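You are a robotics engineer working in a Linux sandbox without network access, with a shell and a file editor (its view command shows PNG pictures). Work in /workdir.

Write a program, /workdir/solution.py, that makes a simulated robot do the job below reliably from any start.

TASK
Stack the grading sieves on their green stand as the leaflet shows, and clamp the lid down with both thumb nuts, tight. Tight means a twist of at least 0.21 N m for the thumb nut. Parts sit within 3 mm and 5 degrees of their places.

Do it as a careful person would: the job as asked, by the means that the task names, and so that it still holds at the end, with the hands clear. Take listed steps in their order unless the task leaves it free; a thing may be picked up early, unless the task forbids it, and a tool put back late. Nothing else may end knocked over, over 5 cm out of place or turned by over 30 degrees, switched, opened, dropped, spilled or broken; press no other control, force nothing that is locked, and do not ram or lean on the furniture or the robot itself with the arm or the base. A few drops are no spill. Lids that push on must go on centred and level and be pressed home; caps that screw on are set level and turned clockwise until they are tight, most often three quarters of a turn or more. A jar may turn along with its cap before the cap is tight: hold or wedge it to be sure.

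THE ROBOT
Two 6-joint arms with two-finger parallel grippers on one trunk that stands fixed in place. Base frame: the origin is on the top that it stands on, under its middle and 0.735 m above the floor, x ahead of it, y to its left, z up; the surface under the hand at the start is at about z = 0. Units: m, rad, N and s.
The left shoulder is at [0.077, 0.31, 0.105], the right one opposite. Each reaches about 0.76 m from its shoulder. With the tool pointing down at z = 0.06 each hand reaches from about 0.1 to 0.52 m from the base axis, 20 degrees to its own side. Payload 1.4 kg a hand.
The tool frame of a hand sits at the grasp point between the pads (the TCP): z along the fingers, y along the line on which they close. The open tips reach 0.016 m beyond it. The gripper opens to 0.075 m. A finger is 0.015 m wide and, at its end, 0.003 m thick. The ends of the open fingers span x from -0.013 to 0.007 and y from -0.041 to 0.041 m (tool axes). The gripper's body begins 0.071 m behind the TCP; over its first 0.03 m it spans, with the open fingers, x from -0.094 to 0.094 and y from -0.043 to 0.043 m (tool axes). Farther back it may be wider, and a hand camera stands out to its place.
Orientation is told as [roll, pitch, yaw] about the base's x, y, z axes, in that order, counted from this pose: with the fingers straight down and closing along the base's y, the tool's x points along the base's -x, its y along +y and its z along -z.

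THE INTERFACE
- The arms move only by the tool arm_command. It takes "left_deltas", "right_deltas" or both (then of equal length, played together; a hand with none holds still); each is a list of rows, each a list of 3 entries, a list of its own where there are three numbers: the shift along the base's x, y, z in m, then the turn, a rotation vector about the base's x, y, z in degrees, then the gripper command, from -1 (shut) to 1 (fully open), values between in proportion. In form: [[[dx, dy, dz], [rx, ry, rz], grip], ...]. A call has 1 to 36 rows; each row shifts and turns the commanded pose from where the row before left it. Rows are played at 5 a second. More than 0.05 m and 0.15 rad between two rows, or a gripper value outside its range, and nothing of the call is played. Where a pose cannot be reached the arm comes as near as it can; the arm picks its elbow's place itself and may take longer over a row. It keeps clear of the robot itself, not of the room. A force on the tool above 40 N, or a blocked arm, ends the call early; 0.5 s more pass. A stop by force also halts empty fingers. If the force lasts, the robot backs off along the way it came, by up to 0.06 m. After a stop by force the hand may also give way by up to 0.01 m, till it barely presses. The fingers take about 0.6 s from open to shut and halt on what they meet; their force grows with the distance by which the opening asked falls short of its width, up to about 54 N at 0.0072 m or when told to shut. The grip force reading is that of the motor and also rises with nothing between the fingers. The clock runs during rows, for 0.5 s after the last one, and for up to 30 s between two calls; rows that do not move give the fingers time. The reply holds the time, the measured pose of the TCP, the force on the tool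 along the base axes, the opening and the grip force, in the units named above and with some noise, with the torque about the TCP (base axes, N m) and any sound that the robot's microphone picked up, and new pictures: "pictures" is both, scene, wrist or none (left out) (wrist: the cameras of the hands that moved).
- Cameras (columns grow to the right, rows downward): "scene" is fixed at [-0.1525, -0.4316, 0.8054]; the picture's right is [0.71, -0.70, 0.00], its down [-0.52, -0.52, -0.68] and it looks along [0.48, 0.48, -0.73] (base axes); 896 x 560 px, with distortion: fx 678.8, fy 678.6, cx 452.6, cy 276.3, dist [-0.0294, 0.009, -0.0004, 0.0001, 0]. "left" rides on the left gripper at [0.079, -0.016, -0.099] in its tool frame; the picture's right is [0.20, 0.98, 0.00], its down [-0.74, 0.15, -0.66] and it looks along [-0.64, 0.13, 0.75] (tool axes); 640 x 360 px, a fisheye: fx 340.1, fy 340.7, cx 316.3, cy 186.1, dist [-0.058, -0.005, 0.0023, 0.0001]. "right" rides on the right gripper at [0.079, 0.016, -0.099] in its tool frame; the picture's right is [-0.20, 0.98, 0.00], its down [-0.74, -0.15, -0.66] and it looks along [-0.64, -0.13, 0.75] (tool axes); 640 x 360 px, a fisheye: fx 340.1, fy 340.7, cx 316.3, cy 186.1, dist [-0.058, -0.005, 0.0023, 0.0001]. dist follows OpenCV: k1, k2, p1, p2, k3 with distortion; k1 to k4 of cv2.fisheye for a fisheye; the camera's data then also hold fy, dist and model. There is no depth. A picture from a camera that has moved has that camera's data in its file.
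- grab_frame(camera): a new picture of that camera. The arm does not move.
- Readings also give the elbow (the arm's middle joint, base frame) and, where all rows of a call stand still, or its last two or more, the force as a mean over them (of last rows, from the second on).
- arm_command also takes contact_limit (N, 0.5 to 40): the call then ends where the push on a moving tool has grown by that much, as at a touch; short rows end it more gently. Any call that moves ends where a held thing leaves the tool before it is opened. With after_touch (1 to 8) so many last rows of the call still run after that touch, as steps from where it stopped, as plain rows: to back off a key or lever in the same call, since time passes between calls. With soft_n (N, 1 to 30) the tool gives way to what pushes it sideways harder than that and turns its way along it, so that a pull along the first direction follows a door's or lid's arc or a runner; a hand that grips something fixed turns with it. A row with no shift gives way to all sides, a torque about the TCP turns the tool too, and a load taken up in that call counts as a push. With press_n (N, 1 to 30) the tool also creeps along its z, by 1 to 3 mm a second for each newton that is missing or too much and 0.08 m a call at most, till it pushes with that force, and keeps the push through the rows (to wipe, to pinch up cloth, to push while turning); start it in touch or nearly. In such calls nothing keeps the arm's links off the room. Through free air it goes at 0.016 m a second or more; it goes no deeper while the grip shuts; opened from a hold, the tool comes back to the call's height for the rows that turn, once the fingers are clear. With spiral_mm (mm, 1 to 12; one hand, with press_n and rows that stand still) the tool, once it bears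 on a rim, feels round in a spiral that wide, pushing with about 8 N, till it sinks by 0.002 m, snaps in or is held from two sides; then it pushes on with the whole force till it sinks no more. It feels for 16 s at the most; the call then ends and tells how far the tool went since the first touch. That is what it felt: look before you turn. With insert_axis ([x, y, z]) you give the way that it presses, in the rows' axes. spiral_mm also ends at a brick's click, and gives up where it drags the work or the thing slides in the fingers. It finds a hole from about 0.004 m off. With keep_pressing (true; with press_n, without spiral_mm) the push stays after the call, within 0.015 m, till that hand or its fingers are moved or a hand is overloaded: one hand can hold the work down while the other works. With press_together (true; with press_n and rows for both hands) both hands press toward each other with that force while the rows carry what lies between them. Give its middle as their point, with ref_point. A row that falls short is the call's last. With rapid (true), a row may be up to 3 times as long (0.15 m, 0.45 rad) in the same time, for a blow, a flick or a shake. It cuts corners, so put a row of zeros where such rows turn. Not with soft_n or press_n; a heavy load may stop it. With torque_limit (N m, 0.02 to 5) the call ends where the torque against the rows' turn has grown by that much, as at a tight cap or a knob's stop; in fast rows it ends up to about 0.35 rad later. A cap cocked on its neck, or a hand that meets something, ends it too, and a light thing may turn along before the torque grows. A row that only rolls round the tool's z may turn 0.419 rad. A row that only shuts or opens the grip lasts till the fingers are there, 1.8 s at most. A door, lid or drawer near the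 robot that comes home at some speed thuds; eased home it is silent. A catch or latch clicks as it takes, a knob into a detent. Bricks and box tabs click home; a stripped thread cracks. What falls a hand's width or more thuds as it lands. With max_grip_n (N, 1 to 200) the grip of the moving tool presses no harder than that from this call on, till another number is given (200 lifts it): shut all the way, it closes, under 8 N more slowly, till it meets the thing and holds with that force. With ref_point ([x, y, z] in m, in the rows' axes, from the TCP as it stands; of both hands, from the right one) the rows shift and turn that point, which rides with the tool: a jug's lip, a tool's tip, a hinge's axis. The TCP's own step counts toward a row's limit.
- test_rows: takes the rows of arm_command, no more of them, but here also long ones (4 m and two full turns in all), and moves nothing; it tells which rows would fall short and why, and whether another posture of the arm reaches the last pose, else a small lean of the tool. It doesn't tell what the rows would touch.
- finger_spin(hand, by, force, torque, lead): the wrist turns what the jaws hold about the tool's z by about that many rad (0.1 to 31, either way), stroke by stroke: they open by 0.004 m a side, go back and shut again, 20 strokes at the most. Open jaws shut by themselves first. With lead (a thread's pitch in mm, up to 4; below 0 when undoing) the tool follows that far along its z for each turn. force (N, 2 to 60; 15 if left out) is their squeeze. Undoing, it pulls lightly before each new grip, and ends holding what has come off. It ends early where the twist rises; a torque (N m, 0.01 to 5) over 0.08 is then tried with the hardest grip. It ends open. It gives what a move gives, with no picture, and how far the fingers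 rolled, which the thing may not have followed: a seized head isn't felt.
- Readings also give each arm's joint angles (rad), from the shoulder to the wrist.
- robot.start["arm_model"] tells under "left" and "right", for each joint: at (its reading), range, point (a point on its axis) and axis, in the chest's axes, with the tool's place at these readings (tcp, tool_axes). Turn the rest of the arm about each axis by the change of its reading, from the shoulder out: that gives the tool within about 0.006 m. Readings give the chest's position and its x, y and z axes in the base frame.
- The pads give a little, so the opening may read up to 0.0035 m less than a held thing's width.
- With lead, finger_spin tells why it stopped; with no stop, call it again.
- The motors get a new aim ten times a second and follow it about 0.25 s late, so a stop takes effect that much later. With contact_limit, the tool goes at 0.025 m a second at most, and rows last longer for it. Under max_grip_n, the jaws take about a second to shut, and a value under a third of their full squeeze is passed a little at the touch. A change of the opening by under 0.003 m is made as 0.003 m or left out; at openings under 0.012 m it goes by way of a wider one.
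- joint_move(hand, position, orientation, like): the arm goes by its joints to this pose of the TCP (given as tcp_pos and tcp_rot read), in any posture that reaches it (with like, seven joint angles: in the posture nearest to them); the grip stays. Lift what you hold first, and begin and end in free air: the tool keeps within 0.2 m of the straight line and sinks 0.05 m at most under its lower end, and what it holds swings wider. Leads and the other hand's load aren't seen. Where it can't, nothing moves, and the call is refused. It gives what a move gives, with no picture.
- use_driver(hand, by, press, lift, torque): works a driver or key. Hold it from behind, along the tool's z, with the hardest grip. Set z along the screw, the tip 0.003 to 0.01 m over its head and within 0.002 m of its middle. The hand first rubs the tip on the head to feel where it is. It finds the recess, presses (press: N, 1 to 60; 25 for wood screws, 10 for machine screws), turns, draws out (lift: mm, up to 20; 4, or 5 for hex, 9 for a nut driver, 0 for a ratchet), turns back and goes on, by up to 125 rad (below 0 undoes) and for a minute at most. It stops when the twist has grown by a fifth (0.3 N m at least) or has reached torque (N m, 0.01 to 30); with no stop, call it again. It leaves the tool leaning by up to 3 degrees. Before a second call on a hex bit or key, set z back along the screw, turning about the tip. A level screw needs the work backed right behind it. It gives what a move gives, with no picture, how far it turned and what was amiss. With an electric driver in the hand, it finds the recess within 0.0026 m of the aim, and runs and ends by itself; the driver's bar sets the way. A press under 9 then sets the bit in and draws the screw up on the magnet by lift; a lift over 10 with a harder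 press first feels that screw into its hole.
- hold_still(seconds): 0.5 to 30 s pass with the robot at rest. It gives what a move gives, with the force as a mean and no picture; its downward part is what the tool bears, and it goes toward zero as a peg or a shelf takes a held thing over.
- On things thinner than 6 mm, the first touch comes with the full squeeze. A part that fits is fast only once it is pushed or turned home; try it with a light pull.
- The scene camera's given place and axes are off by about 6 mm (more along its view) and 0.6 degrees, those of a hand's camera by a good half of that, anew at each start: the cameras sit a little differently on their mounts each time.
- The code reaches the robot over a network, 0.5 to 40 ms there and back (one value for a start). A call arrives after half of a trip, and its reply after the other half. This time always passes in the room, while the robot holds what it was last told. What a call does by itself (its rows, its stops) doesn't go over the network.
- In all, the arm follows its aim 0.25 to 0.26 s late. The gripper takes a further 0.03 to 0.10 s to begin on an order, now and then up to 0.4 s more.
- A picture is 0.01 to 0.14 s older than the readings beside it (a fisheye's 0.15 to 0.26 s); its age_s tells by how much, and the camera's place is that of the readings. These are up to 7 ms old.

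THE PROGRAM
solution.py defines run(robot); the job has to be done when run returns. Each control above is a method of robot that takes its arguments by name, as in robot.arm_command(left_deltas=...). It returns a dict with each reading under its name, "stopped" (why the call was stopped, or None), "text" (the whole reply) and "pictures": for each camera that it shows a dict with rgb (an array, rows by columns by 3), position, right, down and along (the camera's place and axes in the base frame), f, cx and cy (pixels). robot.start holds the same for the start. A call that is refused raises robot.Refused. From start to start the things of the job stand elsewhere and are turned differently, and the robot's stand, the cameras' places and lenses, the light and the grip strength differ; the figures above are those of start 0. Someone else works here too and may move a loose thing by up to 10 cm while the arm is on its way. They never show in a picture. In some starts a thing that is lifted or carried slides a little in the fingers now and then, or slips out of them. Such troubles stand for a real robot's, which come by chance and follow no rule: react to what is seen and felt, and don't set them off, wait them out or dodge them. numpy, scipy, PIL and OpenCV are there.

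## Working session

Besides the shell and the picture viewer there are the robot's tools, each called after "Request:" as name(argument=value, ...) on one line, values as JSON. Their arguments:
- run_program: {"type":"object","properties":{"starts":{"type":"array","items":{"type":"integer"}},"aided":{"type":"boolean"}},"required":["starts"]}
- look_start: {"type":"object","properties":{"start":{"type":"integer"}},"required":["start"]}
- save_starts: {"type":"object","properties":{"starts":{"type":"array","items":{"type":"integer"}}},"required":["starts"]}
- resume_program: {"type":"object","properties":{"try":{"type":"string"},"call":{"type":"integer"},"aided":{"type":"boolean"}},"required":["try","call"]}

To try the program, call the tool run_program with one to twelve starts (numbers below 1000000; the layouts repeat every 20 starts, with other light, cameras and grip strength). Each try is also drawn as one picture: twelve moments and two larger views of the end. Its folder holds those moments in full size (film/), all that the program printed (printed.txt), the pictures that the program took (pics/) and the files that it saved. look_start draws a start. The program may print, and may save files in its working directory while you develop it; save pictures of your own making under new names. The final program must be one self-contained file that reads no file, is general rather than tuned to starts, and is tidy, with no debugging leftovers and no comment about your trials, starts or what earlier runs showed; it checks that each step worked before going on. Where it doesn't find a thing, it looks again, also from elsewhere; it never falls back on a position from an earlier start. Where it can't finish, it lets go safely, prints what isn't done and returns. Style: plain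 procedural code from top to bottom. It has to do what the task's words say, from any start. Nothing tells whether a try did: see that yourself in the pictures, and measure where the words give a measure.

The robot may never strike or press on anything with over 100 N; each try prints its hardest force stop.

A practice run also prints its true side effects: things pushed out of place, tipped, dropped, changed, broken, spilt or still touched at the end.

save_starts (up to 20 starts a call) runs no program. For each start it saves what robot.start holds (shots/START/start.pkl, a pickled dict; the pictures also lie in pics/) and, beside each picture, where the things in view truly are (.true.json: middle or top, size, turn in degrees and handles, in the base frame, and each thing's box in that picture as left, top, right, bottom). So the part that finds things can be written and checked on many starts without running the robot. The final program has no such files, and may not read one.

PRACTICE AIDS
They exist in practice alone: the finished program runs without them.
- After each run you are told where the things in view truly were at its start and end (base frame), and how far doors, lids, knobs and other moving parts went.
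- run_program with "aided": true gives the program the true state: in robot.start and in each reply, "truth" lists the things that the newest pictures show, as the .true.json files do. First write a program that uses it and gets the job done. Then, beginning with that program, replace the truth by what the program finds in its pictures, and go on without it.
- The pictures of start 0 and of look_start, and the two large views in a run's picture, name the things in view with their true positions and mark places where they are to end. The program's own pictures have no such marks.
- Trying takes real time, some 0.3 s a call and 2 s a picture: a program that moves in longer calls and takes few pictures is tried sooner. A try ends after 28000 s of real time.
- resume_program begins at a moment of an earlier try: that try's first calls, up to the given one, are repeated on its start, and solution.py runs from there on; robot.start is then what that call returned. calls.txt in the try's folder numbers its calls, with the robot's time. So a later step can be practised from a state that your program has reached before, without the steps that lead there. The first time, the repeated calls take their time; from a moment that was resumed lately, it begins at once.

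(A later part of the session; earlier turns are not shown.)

View /workdir/start0/pics/000_scene.png

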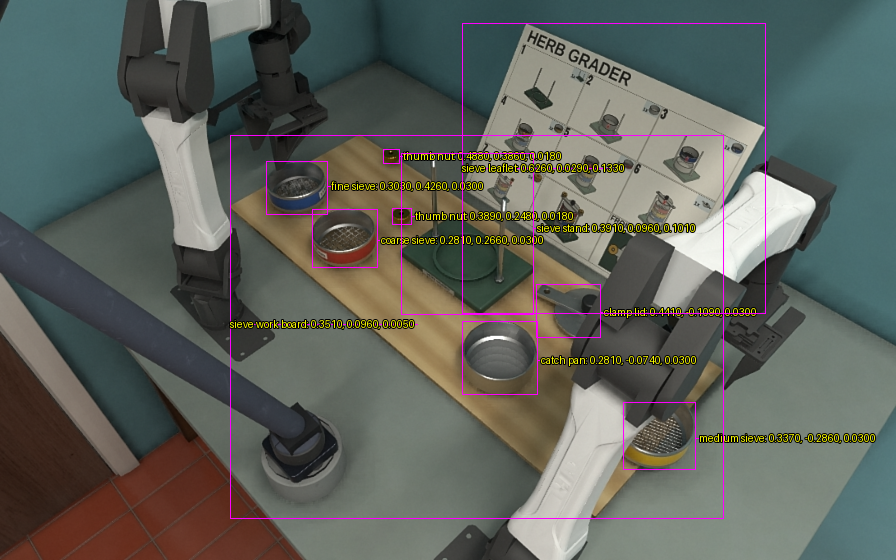

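```bash
cd /workdir; cat tab.py; python3 tab.py; cat shots/0/pics/*scene*.true.json | head -120; ls runs; cat runs/005*/printed.txt | head -80
```

```text
import json,pickle,numpy as np
for s in range(20):
    T={}
    for c in ['scene','left','right']:
        for t in json.load(open(f'shots/{s}/pics/000_{c}.true.json'))['things']:
            T[(t['name'],tuple(t['centre']))]=t
    d=pickle.load(open(f'shots/{s}/start.pkl','rb'))
    print('start',s,'L',d['left_tcp_pos'],'R',d['right_tcp_pos'],'scene',d['pictures']['scene']['position'],d['pictures']['scene']['along'],d['pictures']['scene']['f'])
    for k in sorted(T):
        t=T[k]; print('   %-18s'%t['name'],t['centre'],t['size'],'yaw',t['yaw'],'tilt',t['tilt'],t['foot_top_z'],{a:b for a,b in t.items() if a not in('name','centre','size','yaw','tilt','foot_top_z','box')} or '')
start 0 L [0.2736, 0.4595, 0.1103] R [0.3987, -0.2965, 0.1254] scene [-0.1525 -0.4316  0.8054] [ 0.4778  0.4826 -0.734 ] 678.8
   catch pan          [0.281, -0.074, 0.03] [0.101, 0.101, 0.042] yaw -90.0 tilt 0 [0.009, 0.051] 
   clamp lid          [0.441, -0.109, 0.03] [0.166, 0.101, 0.041] yaw -78.0 tilt 0 [0.009, 0.05] 
   coarse sieve       [0.281, 0.266, 0.03] [0.101, 0.101, 0.042] yaw -90.0 tilt 0 [0.009, 0.051] 
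   fine sieve         [0.303, 0.426, 0.03] [0.101, 0.101, 0.042] yaw 32.0 tilt 0 [0.009, 0.051] 
   medium sieve       [0.337, -0.286, 0.03] [0.101, 0.101, 0.042] yaw 20.0 tilt 0 [0.009, 0.051] 
   sieve leaflet      [0.626, 0.029, 0.133] [0.42, 0.193, 0.265] yaw -89.0 tilt 0 [0.0, 0.265] 
   sieve stand        [0.391, 0.096, 0.101] [0.18, 0.125, 0.184] yaw -90.0 tilt 0 [0.009, 0.194] 
   sieve work board   [0.351, 0.096, 0.005] [0.8, 0.3, 0.009] yaw -90.0 tilt 0 [0.0, 0.009] 
   thumb nut          [0.389, 0.248, 0.018] [0.03, 0.03, 0.018] yaw -149.0 tilt 0 [0.009, 0.027] 
   thumb nut          [0.488, 0.386, 0.018] [0.03, 0.03, 0.018] yaw 18.0 tilt 0 [0.009, 0.027] 
start 1 L [0.3966, 0.2967, 0.1095] R [0.398, -0.2965, 0.118] scene [-0.2355 -0.3281  0.8319] [ 0.5265  0.3701 -0.7654] 647.8
   catch pan          [0.231, -0.024, 0.03] [0.101, 0.101, 0.042] yaw -90.0 tilt 0 [0.009, 0.051] 
   clamp lid          [0.391, -0.059, 0.03] [0.166, 0.101, 0.041] yaw -78.0 tilt 0 [0.009, 0.05] 
   coarse sieve       [0.231, 0.316, 0.03] [0.101, 0.101, 0.042] yaw -90.0 tilt 0 [0.009, 0.051] 
   fine sieve         [0.251, 0.475, 0.03] [0.101, 0.101, 0.042] yaw 134.0 tilt 0 [0.009, 0.051] 
   medium sieve       [0.219, -0.218, 0.03] [0.101, 0.101, 0.042] yaw 130.0 tilt 0 [0.009, 0.051] 
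   sieve leaflet      [0.571, 0.015, 0.133] [0.42, 0.193, 0.265] yaw -90.0 tilt 0 [0.0, 0.265] 
   sieve stand        [0.341, 0.146, 0.101] [0.18, 0.125, 0.184] yaw -90.0 tilt 0 [0.009, 0.194] 
   sieve work board   [0.301, 0.146, 0.005] [0.8, 0.3, 0.009] yaw -90.0 tilt 0 [0.0, 0.009] 
   thumb nut          [0.236, 0.17, 0.018] [0.03, 0.03, 0.018] yaw -46.0 tilt 0 [0.009, 0.027] 
   thumb nut          [0.459, 0.309, 0.014] [0.03, 0.03, 0.018] yaw 84.0 tilt 52 [-0.006, 0.033] 
start 2 L [0.3972, 0.2963, 0.1103] R [0.3976, -0.297, 0.1178] scene [-0.72   -0.895   1.1089] [ 0.6235  0.5198 -0.584 ] 732.5
   catch pan          [0.231, -0.124, 0.03] [0.101, 0.101, 0.042] yaw -90.0 tilt 0 [0.009, 0.051] 
   clamp lid          [0.391, -0.159, 0.03] [0.166, 0.101, 0.041] yaw -78.0 tilt 0 [0.009, 0.05] 
   coarse sieve       [0.231, 0.216, 0.03] [0.101, 0.101, 0.042] yaw -90.0 tilt 0 [0.009, 0.051] 
   fine sieve         [0.348, 0.376, 0.03] [0.101, 0.101, 0.042] yaw -95.0 tilt 0 [0.009, 0.051] 
   medium sieve       [0.24, -0.263, 0.03] [0.101, 0.101, 0.042] yaw 142.0 tilt 0 [0.009, 0.051] 
   sieve leaflet      [0.571, -0.107, 0.133] [0.42, 0.193, 0.265] yaw -89.0 tilt 0 [0.0, 0.265] 
   sieve stand        [0.341, 0.046, 0.101] [0.18, 0.125, 0.184] yaw -90.0 tilt 0 [0.009, 0.194] 
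   sieve work board   [0.301, 0.046, 0.005] [0.8, 0.3, 0.009] yaw -90.0 tilt 0 [0.0, 0.009] 
   thumb nut          [0.23, 0.132, 0.018] [0.03, 0.03, 0.018] yaw -145.0 tilt 0 [0.009, 0.027] 
   thumb nut          [0.491, 0.232, 0.009] [0.03, 0.03, 0.018] yaw -175.0 tilt 0 [0.0, 0.018] 
start 3 L [0.2137, 0.5153, 0.1336] R [0.3978, -0.2964, 0.1183] scene [-0.035  -0.4315  0.9166] [ 0.3063  0.5496 -0.7773] 690.5
   catch pan          [0.231, 0.026, 0.03] [0.101, 0.101, 0.042] yaw -90.0 tilt 0 [0.009, 0.051] 
   clamp lid          [0.36, -0.058, 0.03] [0.166, 0.101, 0.041] yaw 89.0 tilt 0 [0.009, 0.05] 
   coarse sieve       [0.231, 0.366, 0.03] [0.101, 0.101, 0.042] yaw -90.0 tilt 0 [0.009, 0.051] 
   fine sieve         [0.381, 0.522, 0.03] [0.101, 0.101, 0.042] yaw 115.0 tilt 0 [0.009, 0.051] 
   medium sieve       [0.241, -0.105, 0.03] [0.101, 0.101, 0.042] yaw 95.0 tilt 0 [0.009, 0.051] 
   sieve stand        [0.341, 0.196, 0.101] [0.18, 0.125, 0.184] yaw -90.0 tilt 0 [0.009, 0.194] 
   sieve work board   [0.301, 0.196, 0.005] [0.8, 0.3, 0.009] yaw -90.0 tilt 0 [0.0, 0.009] 
   thumb nut          [0.239, 0.485, 0.018] [0.03, 0.03, 0.018] yaw -177.0 tilt 0 [0.009, 0.027] 
   thumb nut          [0.425, 0.365, 0.018] [0.03, 0.03, 0.018] yaw 148.0 tilt 0 [0.009, 0.027] 
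start 4 L [0.2263, 0.5068, 0.1268] R [0.3977, -0.2961, 0.1166] scene [0.0333 0.0256 1.1248] [ 0.1917 -0.0059 -0.9814] 732.5
   catch pan          [0.231, 0.026, 0.03] [0.101, 0.101, 0.042] yaw -90.0 tilt 0 [0.009, 0.051] 
   clamp lid          [0.391, -0.009, 0.03] [0.166, 0.101, 0.041] yaw -78.0 tilt 0 [0.009, 0.05] 
   coarse sieve       [0.231, 0.366, 0.03] [0.101, 0.101, 0.042] yaw -90.0 tilt 0 [0.009, 0.051] 
   fine sieve         [0.324, 0.563, 0.03] [0.101, 0.101, 0.042] yaw 55.0 tilt 0 [0.009, 0.051] 
   medium sieve       [0.257, -0.203, 0.03] [0.101, 0.101, 0.042] yaw 117.0 tilt 0 [0.009, 0.051] 
   sieve leaflet      [0.57, 0.048, 0.133] [0.42, 0.193, 0.265] yaw -90.0 tilt 0 [0.0, 0.265] 
   sieve stand        [0.341, 0.196, 0.101] [0.18, 0.125, 0.184] yaw -90.0 tilt 0 [0.009, 0.194] 
   sieve work board   [0.301, 0.196, 0.005] [0.8, 0.3, 0.009] yaw -90.0 tilt 0 [0.0, 0.009] 
   thumb nut          [0.384, 0.324, 0.018] [0.03, 0.03, 0.018] yaw -34.0 tilt 0 [0.009, 0.027] 
   thumb nut          [0.439, 0.486, 0.018] [0.03, 0.03, 0.018] yaw 94.0 tilt 0 [0.009, 0.027] 
start 5 L [0.3985, 0.2963, 0.1107] R [0.3948, -0.2969, 0.1206] scene [-0.2823 -0.3756  0.8143] [ 0.5634  0.4214 -0.7106] 711.5
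   catch pan          [0.231, -0.024, 0.03] [0.101, 0.101, 0.042] yaw -90.0 tilt 0 [0.009, 0.051] 
   clamp lid          [0.391, -0.059, 0.03] [0.166, 0.101, 0.041] yaw -78.0 tilt 0 [0.009, 0.05] 
   coarse sieve       [0.231, 0.316, 0.03] [0.101, 0.101, 0.042] yaw -90.0 tilt 0 [0.009, 0.051] 
   fine sieve         [0.387, 0.463, 0.03] [0.101, 0.101, 0.042] yaw -170.0 tilt 0 [0.009, 0.051] 
   medium sieve       [0.21, -0.208, 0.03] [0.101, 0.101, 0.042] yaw 111.0 tilt 0 [0.009, 0.051] 
   sieve leaflet      [0.574, 0.03, 0.133] [0.42, 0.193, 0.265] yaw -91.0 tilt 0 [0.0, 0.265] 
   sieve stand        [0.341, 0.146, 0.101] [0.18, 0.125, 0.184] yaw -90.0 tilt 0 [0.009, 0.194] 
   sieve work board   [0.301, 0.146, 0.005] [0.8, 0.3, 0.009] yaw -90.0 tilt 0 [0.0, 0.009] 
   thumb nut          [0.342, 0.347, 0.018] [0.03, 0.03, 0.018] yaw -168.0 tilt 0 [0.009, 0.027] 
   thumb nut          [0.435, 0.198, 0.018] [0.03, 0.03, 0.018] yaw 103.0 tilt 0 [0.009, 0.027] 
start 6 L [0.2726, 0.4637, 0.1079] R [0.3974, -0.2965, 0.1171] scene [0.0202 0.2251 1.0218] [ 0.3128 -0.2455 -0.9175] 732.5
   catch pan          [0.287, -0.092, 0.03] [0.101, 0.101, 0.042] yaw 74.0 tilt 0 [0.009, 0.051] 
   clamp lid          [0.441, -0.109, 0.03] [0.166, 0.101, 0.041] yaw -78.0 tilt 0 [0.009, 0.05] 
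   coarse sieve       [0.324, 0.253, 0.03] [0.101, 0.101, 0.042] yaw -89.0 tilt 0 [0.009, 0.051] 
   fine sieve         [0.341, 0.42, 0.03] [0.101, 0.101, 0.042] yaw 40.0 tilt 0 [0.009, 0.051] 
   medium sieve       [0.287, -0.261, 0.03] [0.101, 0.101, 0.042] yaw 64.0 tilt 0 [0.009, 0.051] 
   sieve leaflet      [0.625, -0.032, 0.133] [0.42, 0.193, 0.265] yaw -91.0 tilt 0 [0.0, 0.265] 
   sieve stand        [0.391, 0.096, 0.101] [0.18, 0.125, 0.184] yaw -90.0 tilt 0 [0.009, 0.194] 
   sieve work board   [0.351, 0.096, 0.005] [0.8, 0.3, 0.009] yaw -90.0 tilt 0 [0.0, 0.009] 
   thumb nut          [0.453, 0.373, 0.018] [0.03, 0.03, 0.018] yaw 72.0 tilt 0 [0.009, 0.027] 
   thumb nut          [0.556, 0.266, 0.009] [0.03, 0.03, 0.018] yaw 62.0 tilt 0 [0.0, 0.018] 
start 7 L [0.3978, 0.2967, 0.1102] R [0.3977, -0.2963, 0.1184] scene [ 0.051  -0.1751  1.0287] [ 0.2626  0.143  -0.9543] 517.8
   catch pan          [0.305, -0.083, 0.03] [0.101, 0.101, 0.042] yaw 88.0 tilt 0 [0.009, 0.051] 
   clamp lid          [0.441, -0.109, 0.03] [0.166, 0.101, 0.041] yaw -78.0 tilt 0 [0.009, 0.05] 
   coarse sieve       [0.317, 0.292, 0.03] [0.101, 0.101, 0.042] yaw -65.0 tilt 0 [0.009, 0.051] 
   fine sieve         [0.382, 0.432, 0.03] [0.101, 0.101, 0.042] yaw 178.0 tilt 0 [0.009, 0.051] 
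   medium sieve       [0.262, -0.253, 0.03] [0.101, 0.101, 0.042] yaw 156.0 tilt 0 [0.009, 0.051] 
   sieve leaflet      [0.621, -0.008, 0.133] [0.42, 0.193, 0.265] yaw -89.0 tilt 0 [0.0, 0.265] 
   sieve stand        [0.391, 0.096, 0.101] [0.18, 0.125, 0.184] yaw -90.0 tilt 0 [0.009, 0.194] 
   sieve work board   [0.351, 0.096, 0.005] [0.8, 0.3, 0.009] yaw -90.0 tilt 0 [0.0, 0.009] 
   thumb nut          [0.294, 0.121, 0.018] [0.03, 0.03, 0.018] yaw -29.0 tilt 0 [0.009, 0.027] 
   thumb nut          [0.509, 0.239, 0.013] [0.03, 0.03, 0.018] yaw 118.0 tilt 52 [-0.009, 0.036] 
start 8 L [0.2569, 0.4797, 0.0957] R [0.3976, -0.2966, 0.1239] scene [-0.221  -0.3501  0.8549] [ 0.5099  0.4319 -0.744 ] 654.1
   catch pan          [0.236, -0.057, 0.03] [0.101, 0.101, 0.042] yaw -76.0 tilt 0 [0.009, 0.051] 
   clamp lid          [0.391, -0.059, 0.03] [0.166, 0.101, 0.041] yaw -78.0 tilt 0 [0.009, 0.05] 
   coarse sieve       [0.231, 0.316, 0.03] [0.101, 0.101, 0.042] yaw -90.0 tilt 0 [0.009, 0.051] 
   fine sieve         [0.338, 0.513, 0.03] [0.101, 0.101, 0.042] yaw -154.0 tilt 0 [0.009, 0.051] 
   medium sieve       [0.298, -0.253, 0.03] [0.101, 0.101, 0.042] yaw 52.0 tilt 0 [0.009, 0.051] 
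   sieve leaflet      [0.569, 0.046, 0.133] [0.42, 0.193, 0.265] yaw -89.0 tilt 0 [0.0, 0.265] 
   sieve stand        [0.341, 0.146, 0.101] [0.18, 0.125, 0.184] yaw -90.0 tilt 0 [0.009, 0.194] 
   sieve work board   [0.301, 0.146, 0.005] [0.8, 0.3, 0.009] yaw -90.0 tilt 0 [0.0, 0.009] 
   thumb nut          [0.429, 0.375, 0.018] [0.03, 0.03, 0.018] yaw -8.0 tilt 0 [0.009, 0.027] 
   thumb nut          [0.495, 0.291, 0.009] [0.03, 0.03, 0.018] yaw -93.0 tilt 0 [0.0, 0.018] 
start 9 L [0.396, 0.297, 0.1104] R [0.3967, -0.2969, 0.1185] scene [-0.1871 -0.6121  0.648 ] [ 0.5153  0.6231 -0.5884] 659.0
   catch pan          [0.245, -0.137, 0.03] [0.101, 0.101, 0.042] yaw 170.0 tilt 0 [0.009, 0.051] 
   clamp lid          [0.391, -0.159, 0.03] [0.166, 0.101, 0.041] yaw -78.0 tilt 0 [0.009, 0.05] 
   coarse sieve       [0.274, 0.208, 0.03] [0.101, 0.101, 0.042] yaw 2.0 tilt 0 [0.009, 0.051] 
   fine sieve         [0.256, 0.41, 0.03] [0.101, 0.101, 0.042] yaw -31.0 tilt 0 [0.009, 0.051] 
   medium sieve       [0.269, -0.329, 0.03] [0.101, 0.101, 0.042] yaw 86.0 tilt 0 [0.009, 0.051] 
   sieve leaflet      [0.566, -0.074, 0.133] [0.42, 0.193, 0.265] yaw -90.0 tilt 0 [0.0, 0.265] 
   sieve stand        [0.341, 0.046, 0.101] [0.18, 0.125, 0.184] yaw -90.0 tilt 0 [0.009, 0.194] 
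   sieve work board   [0.301, 0.046, 0.005] [0.8, 0.3, 0.009] yaw -90.0 tilt 0 [0.0, 0.009] 
   thumb nut          [0.412, 0.297, 0.018] [0.03, 0.03, 0.018] yaw 96.0 tilt 0 [0.009, 0.027] 
   thumb nut          [0.459, 0.231, 0.013] [0.03, 0.03, 0.018] yaw -23.0 tilt 50 [-0.007, 0.033] 
start 10 L [0.3972, 0.2965, 0.1099] R [0.397, -0.2965, 0.118] scene [-0.0795 -0.4157  0.8468] [ 0.4363  0.4455 -0.7817] 690.6
   catch pan          [0.281, -0.074, 0.03] [0.101, 0.101, 0.042] yaw -90.0 tilt 0 [0.009, 0.051] 
   clamp lid          [0.441, -0.109, 0.03] [0.166, 0.101, 0.041] yaw -78.0 tilt 0 [0.009, 0.05] 
   coarse sieve       [0.281, 0.266, 0.03] [0.101, 0.101, 0.042] yaw -90.0 tilt 0 [0.009, 0.051] 
   fine sieve         [0.413, 0.415, 0.03] [0.101, 0.101, 0.042] yaw -88.0 tilt 0 [0.009, 0.051] 
   medium sieve       [0.286, -0.203, 0.03] [0.101, 0.101, 0.042] yaw -74.0 tilt 0 [0.009, 0.051] 
   sieve leaflet      [0.617, -0.04, 0.133] [0.42, 0.193, 0.265] yaw -90.0 tilt 0 [0.0, 0.265] 
   sieve stand        [0.391, 0.096, 0.101] [0.18, 0.125, 0.184] yaw -90.0 tilt 0 [0.009, 0.194] 
   sieve work board   [0.351, 0.096, 0.005] [0.8, 0.3, 0.009] yaw -90.0 tilt 0 [0.0, 0.009] 
   thumb nut          [0.405, 0.308, 0.018] [0.03, 0.03, 0.018] yaw 83.0 tilt 0 [0.009, 0.027] 
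   thumb nut          [0.41, 0.217, 0.018] [0.03, 0.03, 0.018] yaw -13.0 tilt 0 [0.009, 0.027] 
start 11 L [0.3968, 0.2967, 0.11] R [0.3979, -0.2963, 0.118] scene [-0.2052 -0.3637  0.8475] [ 0.4857  0.4342 -0.7587] 695.9
   catch pan          [0.244, -0.027, 0.03] [0.101, 0.101, 0.042] yaw 85.0 tilt 0 [0.009, 0.051] 
   clamp lid          [0.391, -0.059, 0.03] [0.166, 0.101, 0.041] yaw -78.0 tilt 0 [0.009, 0.05] 
   coarse sieve       [0.231, 0.316, 0.03] [0.101, 0.101, 0.042] yaw -90.0 tilt 0 [0.009, 0.051] 
   fine sieve         [0.443, 0.373, 0.03] [0.101, 0.101, 0.042] yaw -96.0 tilt 0 [0.009, 0.051] 
   medium sieve       [0.263, -0.223, 0.03] [0.101, 0.101, 0.042] yaw -174.0 tilt 0 [0.009, 0.051] 
   sieve leaflet      [0.573, 0.044, 0.133] [0.42, 0.193, 0.265] yaw -90.0 tilt 0 [0.0, 0.265] 
   sieve stand        [0.341, 0.146, 0.101] [0.18, 0.125, 0.184] yaw -90.0 tilt 0 [0.009, 0.194] 
   sieve work board   [0.301, 0.146, 0.005] [0.8, 0.3, 0.009] yaw -90.0 tilt 0 [0.0, 0.009] 
   thumb nut          [0.313, 0.306, 0.018] [0.03, 0.03, 0.018] yaw -169.0 tilt 0 [0.009, 0.027] 
   thumb nut          [0.386, 0.28, 0.018] [0.03, 0.03, 0.018] yaw -5.0 tilt 0 [0.009, 0.027] 
start 12 L [0.2237, 0.5087, 0.1244] R [0.3975, -0.297, 0.1178] scene [-0.1815 -0.4411  0.8426] [ 0.4648  0.5322 -0.7077] 694.3
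   catch pan          [0.231, 0.026, 0.03] [0.101, 0.101, 0.042] yaw -90.0 tilt 0 [0.009, 0.051] 
   clamp lid          [0.391, -0.009, 0.03] [0.166, 0.101, 0.041] yaw -78.0 tilt 0 [0.009, 0.05] 
   coarse sieve       [0.229, 0.466, 0.03] [0.101, 0.101, 0.042] yaw 75.0 tilt 0 [0.009, 0.051] 
   fine sieve         [0.404, 0.519, 0.03] [0.101, 0.101, 0.042] yaw 138.0 tilt 0 [0.009, 0.051] 
   medium sieve       [0.269, -0.202, 0.03] [0.101, 0.101, 0.042] yaw -63.0 tilt 0 [0.009, 0.051] 
   sieve leaflet      [0.573, 0.075, 0.133] [0.42, 0.193, 0.265] yaw -91.0 tilt 0 [0.0, 0.265] 
   sieve stand        [0.341, 0.196, 0.101] [0.18, 0.125, 0.184] yaw -90.0 tilt 0 [0.009, 0.194] 
   sieve work board   [0.301, 0.196, 0.005] [0.8, 0.3, 0.009] yaw -90.0 tilt 0 [0.0, 0.009] 
   thumb nut          [0.358, 0.394, 0.018] [0.03, 0.03, 0.018] yaw 2.0 tilt 0 [0.009, 0.027] 
   thumb nut          [0.461, 0.355, 0.01] [0.03, 0.03, 0.018] yaw 28.0 tilt 9 [-0.002, 0.023] 
start 13 L [0.3038, 0.2974, 0.1466] R [0.3983, -0.2972, 0.1179] scene [-0.0694 -0.3471  0.9185] [ 0.4237  0.4109 -0.8073] 605.3
   catch pan          [0.281, 0.026, 0.03] [0.101, 0.101, 0.042] yaw -90.0 tilt 0 [0.009, 0.051] 
   clamp lid          [0.441, -0.009, 0.03] [0.166, 0.101, 0.041] yaw -78.0 tilt 0 [0.009, 0.05] 
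   coarse sieve       [0.347, 0.354, 0.03] [0.101, 0.101, 0.042] yaw -88.0 tilt 0 [0.009, 0.051] 
   fine sieve         [0.41, 0.505, 0.03] [0.101, 0.101, 0.042] yaw 101.0 tilt 0 [0.009, 0.051] 
   medium sieve       [0.289, -0.17, 0.03] [0.101, 0.101, 0.042] yaw -122.0 tilt 0 [0.009, 0.051] 
   sieve leaflet      [0.62, -0.002, 0.133] [0.42, 0.193, 0.265] yaw -89.0 tilt 0 [0.0, 0.265] 
   sieve stand        [0.391, 0.196, 0.101] [0.18, 0.125, 0.184] yaw -90.0 tilt 0 [0.009, 0.194] 
   sieve work board   [0.351, 0.196, 0.005] [0.8, 0.3, 0.009] yaw -90.0 tilt 0 [0.0, 0.009] 
   thumb nut          [0.294, 0.124, 0.018] [0.03, 0.03, 0.018] yaw -121.0 tilt 0 [0.009, 0.027] 
   thumb nut          [0.518, 0.359, 0.015] [0.03, 0.03, 0.018] yaw -91.0 tilt 90 [-0.005, 0.035] 
start 14 L [0.396, 0.2966, 0.11] R [0.3972, -0.2972, 0.1184] scene [-0.0779  0.0052  0.6388] [ 0.6617  0.042  -0.7486] 384.9
   catch pan          [0.281, -0.074, 0.03] [0.101, 0.101, 0.042] yaw -90.0 tilt 0 [0.009, 0.051] 
   clamp lid          [0.441, -0.109, 0.03] [0.166, 0.101, 0.041] yaw -78.0 tilt 0 [0.009, 0.05] 
   coarse sieve       [0.281, 0.266, 0.03] [0.101, 0.101, 0.042] yaw -90.0 tilt 0 [0.009, 0.051] 
   fine sieve         [0.366, 0.436, 0.03] [0.101, 0.101, 0.042] yaw -30.0 tilt 0 [0.009, 0.051] 
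   medium sieve       [0.266, -0.246, 0.03] [0.101, 0.101, 0.042] yaw -107.0 tilt 0 [0.009, 0.051] 
   sieve leaflet      [0.616, -0.024, 0.133] [0.42, 0.193, 0.265] yaw -90.0 tilt 0 [0.0, 0.265] 
   sieve stand        [0.391, 0.096, 0.101] [0.18, 0.125, 0.184] yaw -90.0 tilt 0 [0.009, 0.194] 
   sieve work board   [0.351, 0.096, 0.005] [0.8, 0.3, 0.009] yaw -90.0 tilt 0 [0.0, 0.009] 
   thumb nut          [0.366, 0.333, 0.018] [0.03, 0.03, 0.018] yaw 51.0 tilt 0 [0.009, 0.027] 
   thumb nut          [0.497, 0.266, 0.018] [0.03, 0.03, 0.018] yaw 80.0 tilt 0 [0.009, 0.027] 
start 15 L [0.2454, 0.4908, 0.1084] R [0.3977, -0.2964, 0.117] scene [-0.0597 -0.3629  0.9528] [ 0.3319  0.408  -0.8505] 625.3
   catch pan          [0.231, -0.024, 0.03] [0.101, 0.101, 0.042] yaw -90.0 tilt 0 [0.009, 0.051] 
   clamp lid          [0.391, -0.059, 0.03] [0.166, 0.101, 0.041] yaw -78.0 tilt 0 [0.009, 0.05] 
   coarse sieve       [0.233, 0.332, 0.03] [0.101, 0.101, 0.042] yaw 120.0 tilt 0 [0.009, 0.051] 
   fine sieve         [0.396, 0.502, 0.03] [0.101, 0.101, 0.042] yaw 169.0 tilt 0 [0.009, 0.051] 
   medium sieve       [0.236, -0.2, 0.03] [0.101, 0.101, 0.042] yaw 171.0 tilt 0 [0.009, 0.051] 
   sieve leaflet      [0.574, 0.021, 0.133] [0.42, 0.193, 0.265] yaw -91.0 tilt 0 [0.0, 0.265] 
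   sieve stand        [0.341, 0.146, 0.101] [0.18, 0.125, 0.184] yaw -90.0 tilt 0 [0.009, 0.194] 
   sieve work board   [0.301, 0.146, 0.005] [0.8, 0.3, 0.009] yaw -90.0 tilt 0 [0.0, 0.009] 
   thumb nut          [0.247, 0.438, 0.018] [0.03, 0.03, 0.018] yaw 172.0 tilt 0 [0.009, 0.027] 
   thumb nut          [0.376, 0.301, 0.018] [0.03, 0.03, 0.018] yaw -90.0 tilt 0 [0.009, 0.027] 
start 16 L [0.2463, 0.4908, 0.1083] R [0.3975, -0.2968, 0.1172] scene [ 0.0883 -0.3721  0.9318] [ 0.2767  0.4867 -0.8286] 626.2
   catch pan          [0.281, -0.024, 0.03] [0.101, 0.101, 0.042] yaw -90.0 tilt 0 [0.009, 0.051] 
   clamp lid          [0.441, -0.059, 0.03] [0.166, 0.101, 0.041] yaw -78.0 tilt 0 [0.009, 0.05] 
   coarse sieve       [0.281, 0.316, 0.03] [0.101, 0.101, 0.042] yaw -90.0 tilt 0 [0.009, 0.051] 
   fine sieve         [0.424, 0.472, 0.03] [0.101, 0.101, 0.042] yaw 78.0 tilt 0 [0.009, 0.051] 
   medium sieve       [0.346, -0.164, 0.03] [0.101, 0.101, 0.042] yaw -90.0 tilt 0 [0.009, 0.051] 
   sieve leaflet      [0.624, 0.026, 0.133] [0.42, 0.193, 0.265] yaw -90.0 tilt 0 [0.0, 0.265] 
   sieve stand        [0.391, 0.146, 0.101] [0.18, 0.125, 0.184] yaw -90.0 tilt 0 [0.009, 0.194] 
   sieve work board   [0.351, 0.146, 0.005] [0.8, 0.3, 0.009] yaw -90.0 tilt 0 [0.0, 0.009] 
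   thumb nut          [0.292, 0.471, 0.018] [0.03, 0.03, 0.018] yaw -86.0 tilt 0 [0.009, 0.027] 
   thumb nut          [0.57, 0.314, 0.009] [0.03, 0.03, 0.018] yaw 75.0 tilt 0 [0.0, 0.018] 
start 17 L [0.3971, 0.2966, 0.109] R [0.3972, -0.2967, 0.1168] scene [-0.3952 -0.8199  0.7888] [ 0.5742  0.6329 -0.5194] 732.5
   catch pan          [0.231, -0.124, 0.03] [0.101, 0.101, 0.042] yaw -90.0 tilt 0 [0.009, 0.051] 
   clamp lid          [0.391, -0.159, 0.03] [0.166, 0.101, 0.041] yaw -78.0 tilt 0 [0.009, 0.05] 
   coarse sieve       [0.264, 0.227, 0.03] [0.101, 0.101, 0.042] yaw -122.0 tilt 0 [0.009, 0.051] 
   fine sieve         [0.358, 0.394, 0.03] [0.101, 0.101, 0.042] yaw -84.0 tilt 0 [0.009, 0.051] 
   medium sieve       [0.296, -0.264, 0.03] [0.101, 0.101, 0.042] yaw -90.0 tilt 0 [0.009, 0.051] 
   sieve leaflet      [0.572, -0.084, 0.133] [0.42, 0.193, 0.265] yaw -91.0 tilt 0 [0.0, 0.265] 
   sieve stand        [0.341, 0.046, 0.101] [0.18, 0.125, 0.184] yaw -90.0 tilt 0 [0.009, 0.194] 
   sieve work board   [0.301, 0.046, 0.005] [0.8, 0.3, 0.009] yaw -90.0 tilt 0 [0.0, 0.009] 
   thumb nut          [0.441, 0.152, 0.018] [0.03, 0.03, 0.018] yaw 93.0 tilt 0 [0.009, 0.027] 
   thumb nut          [0.461, 0.245, 0.01] [0.03, 0.03, 0.018] yaw 48.0 tilt 10 [-0.002, 0.023] 
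start 18 L [0.3973, 0.2969, 0.1102] R [0.3975, -0.2968, 0.1187] scene [-0.0229 -0.1274  1.0097] [ 0.2731  0.1118 -0.9555] 529.4
   catch pan          [0.231, -0.124, 0.03] [0.101, 0.101, 0.042] yaw -90.0 tilt 0 [0.009, 0.051] 
   clamp lid          [0.391, -0.159, 0.03] [0.166, 0.101, 0.041] yaw -78.0 tilt 0 [0.009, 0.05] 
   coarse sieve       [0.231, 0.216, 0.03] [0.101, 0.101, 0.042] yaw -90.0 tilt 0 [0.009, 0.051] 
   fine sieve         [0.256, 0.404, 0.03] [0.101, 0.101, 0.042] yaw -165.0 tilt 0 [0.009, 0.051] 
   medium sieve       [0.219, -0.269, 0.03] [0.101, 0.101, 0.042] yaw -165.0 tilt 0 [0.009, 0.051] 
   sieve leaflet      [0.566, -0.074, 0.133] [0.42, 0.193, 0.265] yaw -90.0 tilt 0 [0.0, 0.265] 
   sieve stand        [0.341, 0.046, 0.101] [0.18, 0.125, 0.184] yaw -90.0 tilt 0 [0.009, 0.194] 
   sieve work board   [0.301, 0.046, 0.005] [0.8, 0.3, 0.009] yaw -90.0 tilt 0 [0.0, 0.009] 
   thumb nut          [0.406, 0.378, 0.018] [0.03, 0.03, 0.018] yaw 24.0 tilt 0 [0.009, 0.027] 
   thumb nut          [0.461, 0.218, 0.01] [0.03, 0.03, 0.018] yaw 117.0 tilt 9 [-0.002, 0.023] 
start 19 L [0.2731, 0.4614, 0.102] R [0.3983, -0.2966, 0.1199] scene [-0.1568 -0.3392  0.8275] [ 0.4868  0.3893 -0.782 ] 608.2
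   catch pan          [0.281, -0.074, 0.03] [0.101, 0.101, 0.042] yaw -90.0 tilt 0 [0.009, 0.051] 
   clamp lid          [0.441, -0.109, 0.03] [0.166, 0.101, 0.041] yaw -78.0 tilt 0 [0.009, 0.05] 
   coarse sieve       [0.326, 0.287, 0.03] [0.101, 0.101, 0.042] yaw -128.0 tilt 0 [0.009, 0.051] 
   fine sieve         [0.295, 0.422, 0.03] [0.101, 0.101, 0.042] yaw -92.0 tilt 0 [0.009, 0.051] 
   medium sieve       [0.272, -0.252, 0.03] [0.101, 0.101, 0.042] yaw 20.0 tilt 0 [0.009, 0.051] 
   sieve leaflet      [0.623, -0.015, 0.133] [0.42, 0.193, 0.265] yaw -92.0 tilt 0 [0.0, 0.265] 
   sieve stand        [0.391, 0.096, 0.101] [0.18, 0.125, 0.184] yaw -90.0 tilt 0 [0.009, 0.194] 
   sieve work board   [0.351, 0.096, 0.005] [0.8, 0.3, 0.009] yaw -90.0 tilt 0 [0.0, 0.009] 
   thumb nut          [0.458, 0.238, 0.018] [0.03, 0.03, 0.018] yaw -76.0 tilt 0 [0.009, 0.027] 
   thumb nut          [0.476, 0.38, 0.018] [0.03, 0.03, 0.018] yaw 126.0 tilt 0 [0.009, 0.027] 
{"time_s": 0.0, "things": [{"name": "catch pan", "centre": [0.281, -0.074, 0.03], "size": [0.101, 0.101, 0.042], "yaw": -90.0, "tilt": 0, "foot_top_z": [0.009, 0.051], "box": [462, 321, 537, 394]}, {"name": "fine sieve", "centre": [0.303, 0.426, 0.03], "size": [0.101, 0.101, 0.042], "yaw": 32.0, "tilt": 0, "foot_top_z": [0.009, 0.051], "box": [266, 161, 327, 214]}, {"name": "medium sieve", "centre": [0.337, -0.286, 0.03], "size": [0.101, 0.101, 0.042], "yaw": 20.0, "tilt": 0, "foot_top_z": [0.009, 0.051], "box": [623, 402, 695, 469]}, {"name": "coarse sieve", "centre": [0.281, 0.266, 0.03], "size": [0.101, 0.101, 0.042], "yaw": -90.0, "tilt": 0, "foot_top_z": [0.009, 0.051], "box": [312, 209, 377, 267]}, {"name": "clamp lid", "centre": [0.441, -0.109, 0.03], "size": [0.166, 0.101, 0.041], "yaw": -78.0, "tilt": 0, "foot_top_z":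 [0.009, 0.05], "box": [536, 284, 600, 337]}, {"name": "thumb nut", "centre": [0.488, 0.386, 0.018], "size": [0.03, 0.03, 0.018], "yaw": 18.0, "tilt": 0, "foot_top_z": [0.009, 0.027], "box": [383, 149, 399, 163]}, {"name": "thumb nut", "centre": [0.389, 0.248, 0.018], "size": [0.03, 0.03, 0.018], "yaw": -149.0, "tilt": 0, "foot_top_z": [0.009, 0.027], "box": [392, 208, 411, 224]}, {"name": "sieve work board", "centre": [0.351, 0.096, 0.005], "size": [0.8, 0.3, 0.009], "yaw": -90.0, "tilt": 0, "foot_top_z": [0.0, 0.009], "box": [230, 135, 723, 518]}, {"name": "sieve stand", "centre": [0.391, 0.096, 0.101], "size": [0.18, 0.125, 0.184], "yaw": -90.0, "tilt": 0, "foot_top_z": [0.009, 0.194], "box": [401, 153, 533, 314]}, {"name": "sieve leaflet", "centre": [0.626, 0.029, 0.133], "size": [0.42, 0.193, 0.265], "yaw": -89.0, "tilt": 0, "foot_top_z": [0.0, 0.265], "box": [462, 23, 765, 313]}]}002_start1
003_start0
004_start0
005_start0
left [ 0.0789 -0.0191 -0.0997] 0.9401709401709402
right [ 0.0727  0.0155 -0.094 ] 0.9739130434782609
   look0 c1 l ok d [ 2.8  2.9 -2.6] [ 0.7  2.  -3.9] sd [0.6 0.4 0.6] board:124/0.99 plate:89/0.89 seat:31/0.71 rods:46/0.91
   look1 c2 l ok d [1.5 6.3 3.9] [ 1.8  0.1 -1.1] sd [0.4 0.3 0.6] board:87/0.98 plate:95/0.99 seat:39/0.46 rods:30/0.93
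   look2 c3 l ok d [ 5.7  0.8 -6.4] [ 1.2 -0.3 -0.3] sd [0.7 1.5 0.2] board:54/0.91 pan:64/0.77 | pan [280.5 -75.    9. ] tilt 0.0
at grasp c9 p [328.5 -88.1  47.3] lag [ 0.6  0.1 -0.7] [ 0.  -0.1 -0.1] F [1.2, -1.6, -0.5] T [0.0, 0.02, -0.01] open 0.04 0.0
   look3 c9 l ok d [ 1.1  1.8 -3. ] [ 0.6  0.4 -0.1] sd [0.7 1.3 0.2] board:40/0.72 pan:69/0.70 | pan [280.5 -74.5   9. ] tilt 0.0
shut c10 p [329.4 -86.3  44.3] lag [ 0.5  0.1 -0.7] [ 0.1 -0.2 -0.1] F [0.6, -1.2, 0.4] T [0.0, -0.03, -0.01] open 0.0035 53.8
   TRUE catch pan [0.282, -0.079, 0.032] yaw -84.0 tilt 2 [0.008, 0.055]
lifted c11 p [328.7 -86.4  93.8] lag [ 0.4  1.2 -2.9] [-0.1  0.1 -0.3] F [-1.8, 2.4, -2.8] T [-0.08, -0.08, -0.05] open 0.0035 53.8
   look4 c11 l ok d [-0.8  1.2 -2.8] [0.3 0.3 0. ] sd [0.7 1.2 0.5] board:44/0.80 pan:57/0.70 | pan [279.5 -78.9  56.8] tilt 1.6
   TRUE catch pan [0.28, -0.078, 0.079] yaw -85.0 tilt 2 [0.056, 0.102]
   look5 c12 l ok d [ 1.9 -0.9  6.1] [-0.6 -0.1 -0.1] sd [0.3 0.2 0.6] board:79/0.89 plate:31/0.74 seat:8/0.12 rods:32/0.72 pan:57/0.89 | pan [395.1  96.6  60. ] tilt 0.2
   look6 c18 l ok d [ 0.6 -0.8 -1.5] [ 0.2 -0.3  0.1] sd [0.2 0.2 0.4] board:64/0.95 plate:32/0.84 seat:17/0.00 rods:28/0.96 pan:58/1.00 | pan [395.   95.9  34.5] tilt 0.7
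hover c23 p [442.9  90.   73.4] lag [13.2  2.1 -8.6] [ 0.7 -1.9  1. ] F [7.9, -1.7, -1.3] T [0.02, 0.14, 0.15] open 0.0035 54.3
   TRUE catch pan [0.395, 0.097, 0.058] yaw -84.0 tilt 1 [0.036, 0.08]
0.008 c24 p [443.1  89.8  73. ] lag [13.4  1.9 -4.9] [ 0.5 -2.1  1.2] F [6.0, -1.4, -2.3] T [0.16, 0.13, 0.17] open 0.0035 54.4
0.004 c25 p [443.5  89.5  71.6] lag [13.8  1.6 -2.2] [ 0.2 -2.3  1.3] F [5.6, -1.3, -0.2] T [0.06, 0.21, 0.2] open 0.0035 54.4
0 c26 p [443.5  88.7  69.2] lag [13.8  0.8 -0.4] [ 0.  -2.5  1.3] F [5.2, -1.5, 0.4] T [0.03, 0.26, 0.24] open 0.0035 53.5
-0.004 c27 p [444.2  88.3  68.9] lag [14.4  0.4  3.4] [-0.3 -2.8  1.3] F [6.3, -2.4, 2.0] T [0.2, 0.23, 0.23] open 0.0035 54.6
   look7 c27 l ok d [-0.8  0.4  0.8] [ 0.  -0.   0.1] sd [0.2 0.2 0.3] board:64/0.94 plate:31/0.81 seat:15/0.27 rods:28/0.96 pan:57/1.00 | pan [396.1  94.2  32.5] tilt 1.6
   TRUE catch pan [0.396, 0.095, 0.054] yaw -83.0 tilt 2 [0.03, 0.078]
   look8 c29 l ok d [-0.8  0.4 -1.2] [ 0.2  0.  -0. ] sd [0.2 0.2 0.4] board:69/0.75 plate:38/0.84 rods:34/0.85 pan:70/0.79 | pan [400.2  93.2  31. ] tilt 5.6
   TRUE catch pan [0.4, 0.095, 0.053] yaw -85.0 tilt 7 [0.025, 0.082]
   TRUE sieve stand [0.391, 0.096, 0.101] yaw -90.0 tilt 0 [0.009, 0.194]
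   look9 c30 l ok d [ 2.1 -3.6  2. ] [-1.2 -0.2 -0.3] sd [1.  0.3 0.3] board:57/0.84 plate:57/0.82 rods:51/0.94 fine:58/0.95 | fine [303.  425.2   9. ] tilt 0.0
at grasp c37 p [320.  471.1  47.2] lag [-0.8 -0.9 -0.2] [-0.3  0.1 -0.1] F [0.9, 0.5, 0.2] T [0.03, -0.03, -0.03] open 0.0406 0.1
   look10 c37 l ok d [-0.9 -0.6 -1.3] [-0.2  0.   0.3] sd [0.9 0.2 0.2] board:43/0.95 plate:34/0.85 rods:28/0.93 fine:71/0.97 | fine [303.8 425.1   9. ] tilt 0.0
shut c38 p [319.8 470.7  46.2] lag [-0.1 -0.7  0.1] [-0.1 -0.1 -0.1] F [-0.3, -0.2, 0.3] T [0.04, 0.01, 0.0] open 0.0032 53.7
   TRUE fine sieve [0.308, 0.424, 0.032] yaw 39.0 tilt 2 [0.008, 0.055]
lifted c39 p [318.7 470.3  92.5] lag [-1.2 -1.4 -4.7] [-0.4  0.7 -0.1] F [0.6, -0.3, -2.4] T [0.07, -0.05, 0.01] open 0.0032 53.2
   look11 c39 l ok d [ 0.5  0.3 -0.6] [0.1 0.1 0. ] sd [0.7 0.3 0.6] board:55/0.80 plate:49/0.76 rods:43/0.98 fine:57/0.82 | fine [305.9 423.8  58. ] tilt 2.6
   TRUE fine sieve [0.306, 0.424, 0.078] yaw 38.0 tilt 2 [0.054, 0.101]
   look12 c40 l ok d [ 0.3 -0.5  0.3] [-0.1  0.1  0.1] sd [0.3 0.2 0.5] board:64/0.89 plate:26/0.62 rods:28/0.86 fine:57/0.75 | fine [393.4  95.4  92.9] tilt 1.0
   look13 c46 l ok d [-0.7 -0.3  0.4] [-0.2  0.1 -0. ] sd [0.3 0.2 0.4] board:68/0.84 plate:27/0.52 rods:29/0.83 fine:57/0.77 | fine [391.2  93.5  82.4] tilt 1.5
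hover c51 p [438.9  87.6 119.1] lag [ 1.1 -3.3 20. ] [-3.5 -1.4  0.4] F [2.0, 1.3, 7.5] T [-0.55, 0.46, -0.03] open 0.0032 53.6
   TRUE fine sieve [0.39, 0.093, 0.104] yaw -46.0 tilt 2 [0.081, 0.128]
0.008 c52 p [440.   86.9 119. ] lag [ 2.2 -4.  24. ] [-3.8 -1.9  0.4] F [2.2, 2.0, 9.0] T [-0.6, 0.52, -0.02] open 0.0032 53.9
0.004 c53 p [440.1  86.4 118.5] lag [ 2.4 -4.5 27.6] [-4.2 -2.   0.4] F [2.2, 1.1, 10.5] T [-0.68, 0.54, -0.04] open 0.0032 54.0
0 c54 p [440.   85.9 117.4] lag [ 2.3 -5.  30.5] [-4.7 -1.9  0.4] F [2.2, 1.2, 11.2] T [-0.76, 0.59, -0.1] open 0.0032 54.0
-0.004 c55 p [441.   85.2 117.2] lag [ 3.3 -5.7 34.5] [-5.  -2.5  0.4] F [-0.1, 3.1, 10.3] T [-0.86, 0.54, -0.15] open 0.0032 53.8
   look14 c55 l ok d [-0.2  0.2  0.8] [-0.2  0.  -0. ] sd [0.3 0.2 0.4] board:68/0.81 plate:25/0.60 rods:29/0.79 fine:57/0.79 | fine [394.6  90.1  80.2] tilt 3.6
   TRUE fine sieve [0.392, 0.091, 0.102] yaw -46.0 tilt 4 [0.077, 0.128]
   look15 c57 l ok d [-1.3 -0.1 -2.1] [ 0.3 -0.2 -0. ] sd [0.3 0.3 0.5] board:77/0.95 plate:21/0.67 rods:36/0.42 fine:71/0.42 | fine [391.7  94.4  63. ] tilt 2.1
   TRUE fine sieve [0.394, 0.093, 0.091] yaw -48.0 tilt 9 [0.06, 0.122]
   TRUE sieve stand [0.391, 0.096, 0.101] yaw -90.0 tilt 0 [0.009, 0.194]
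```

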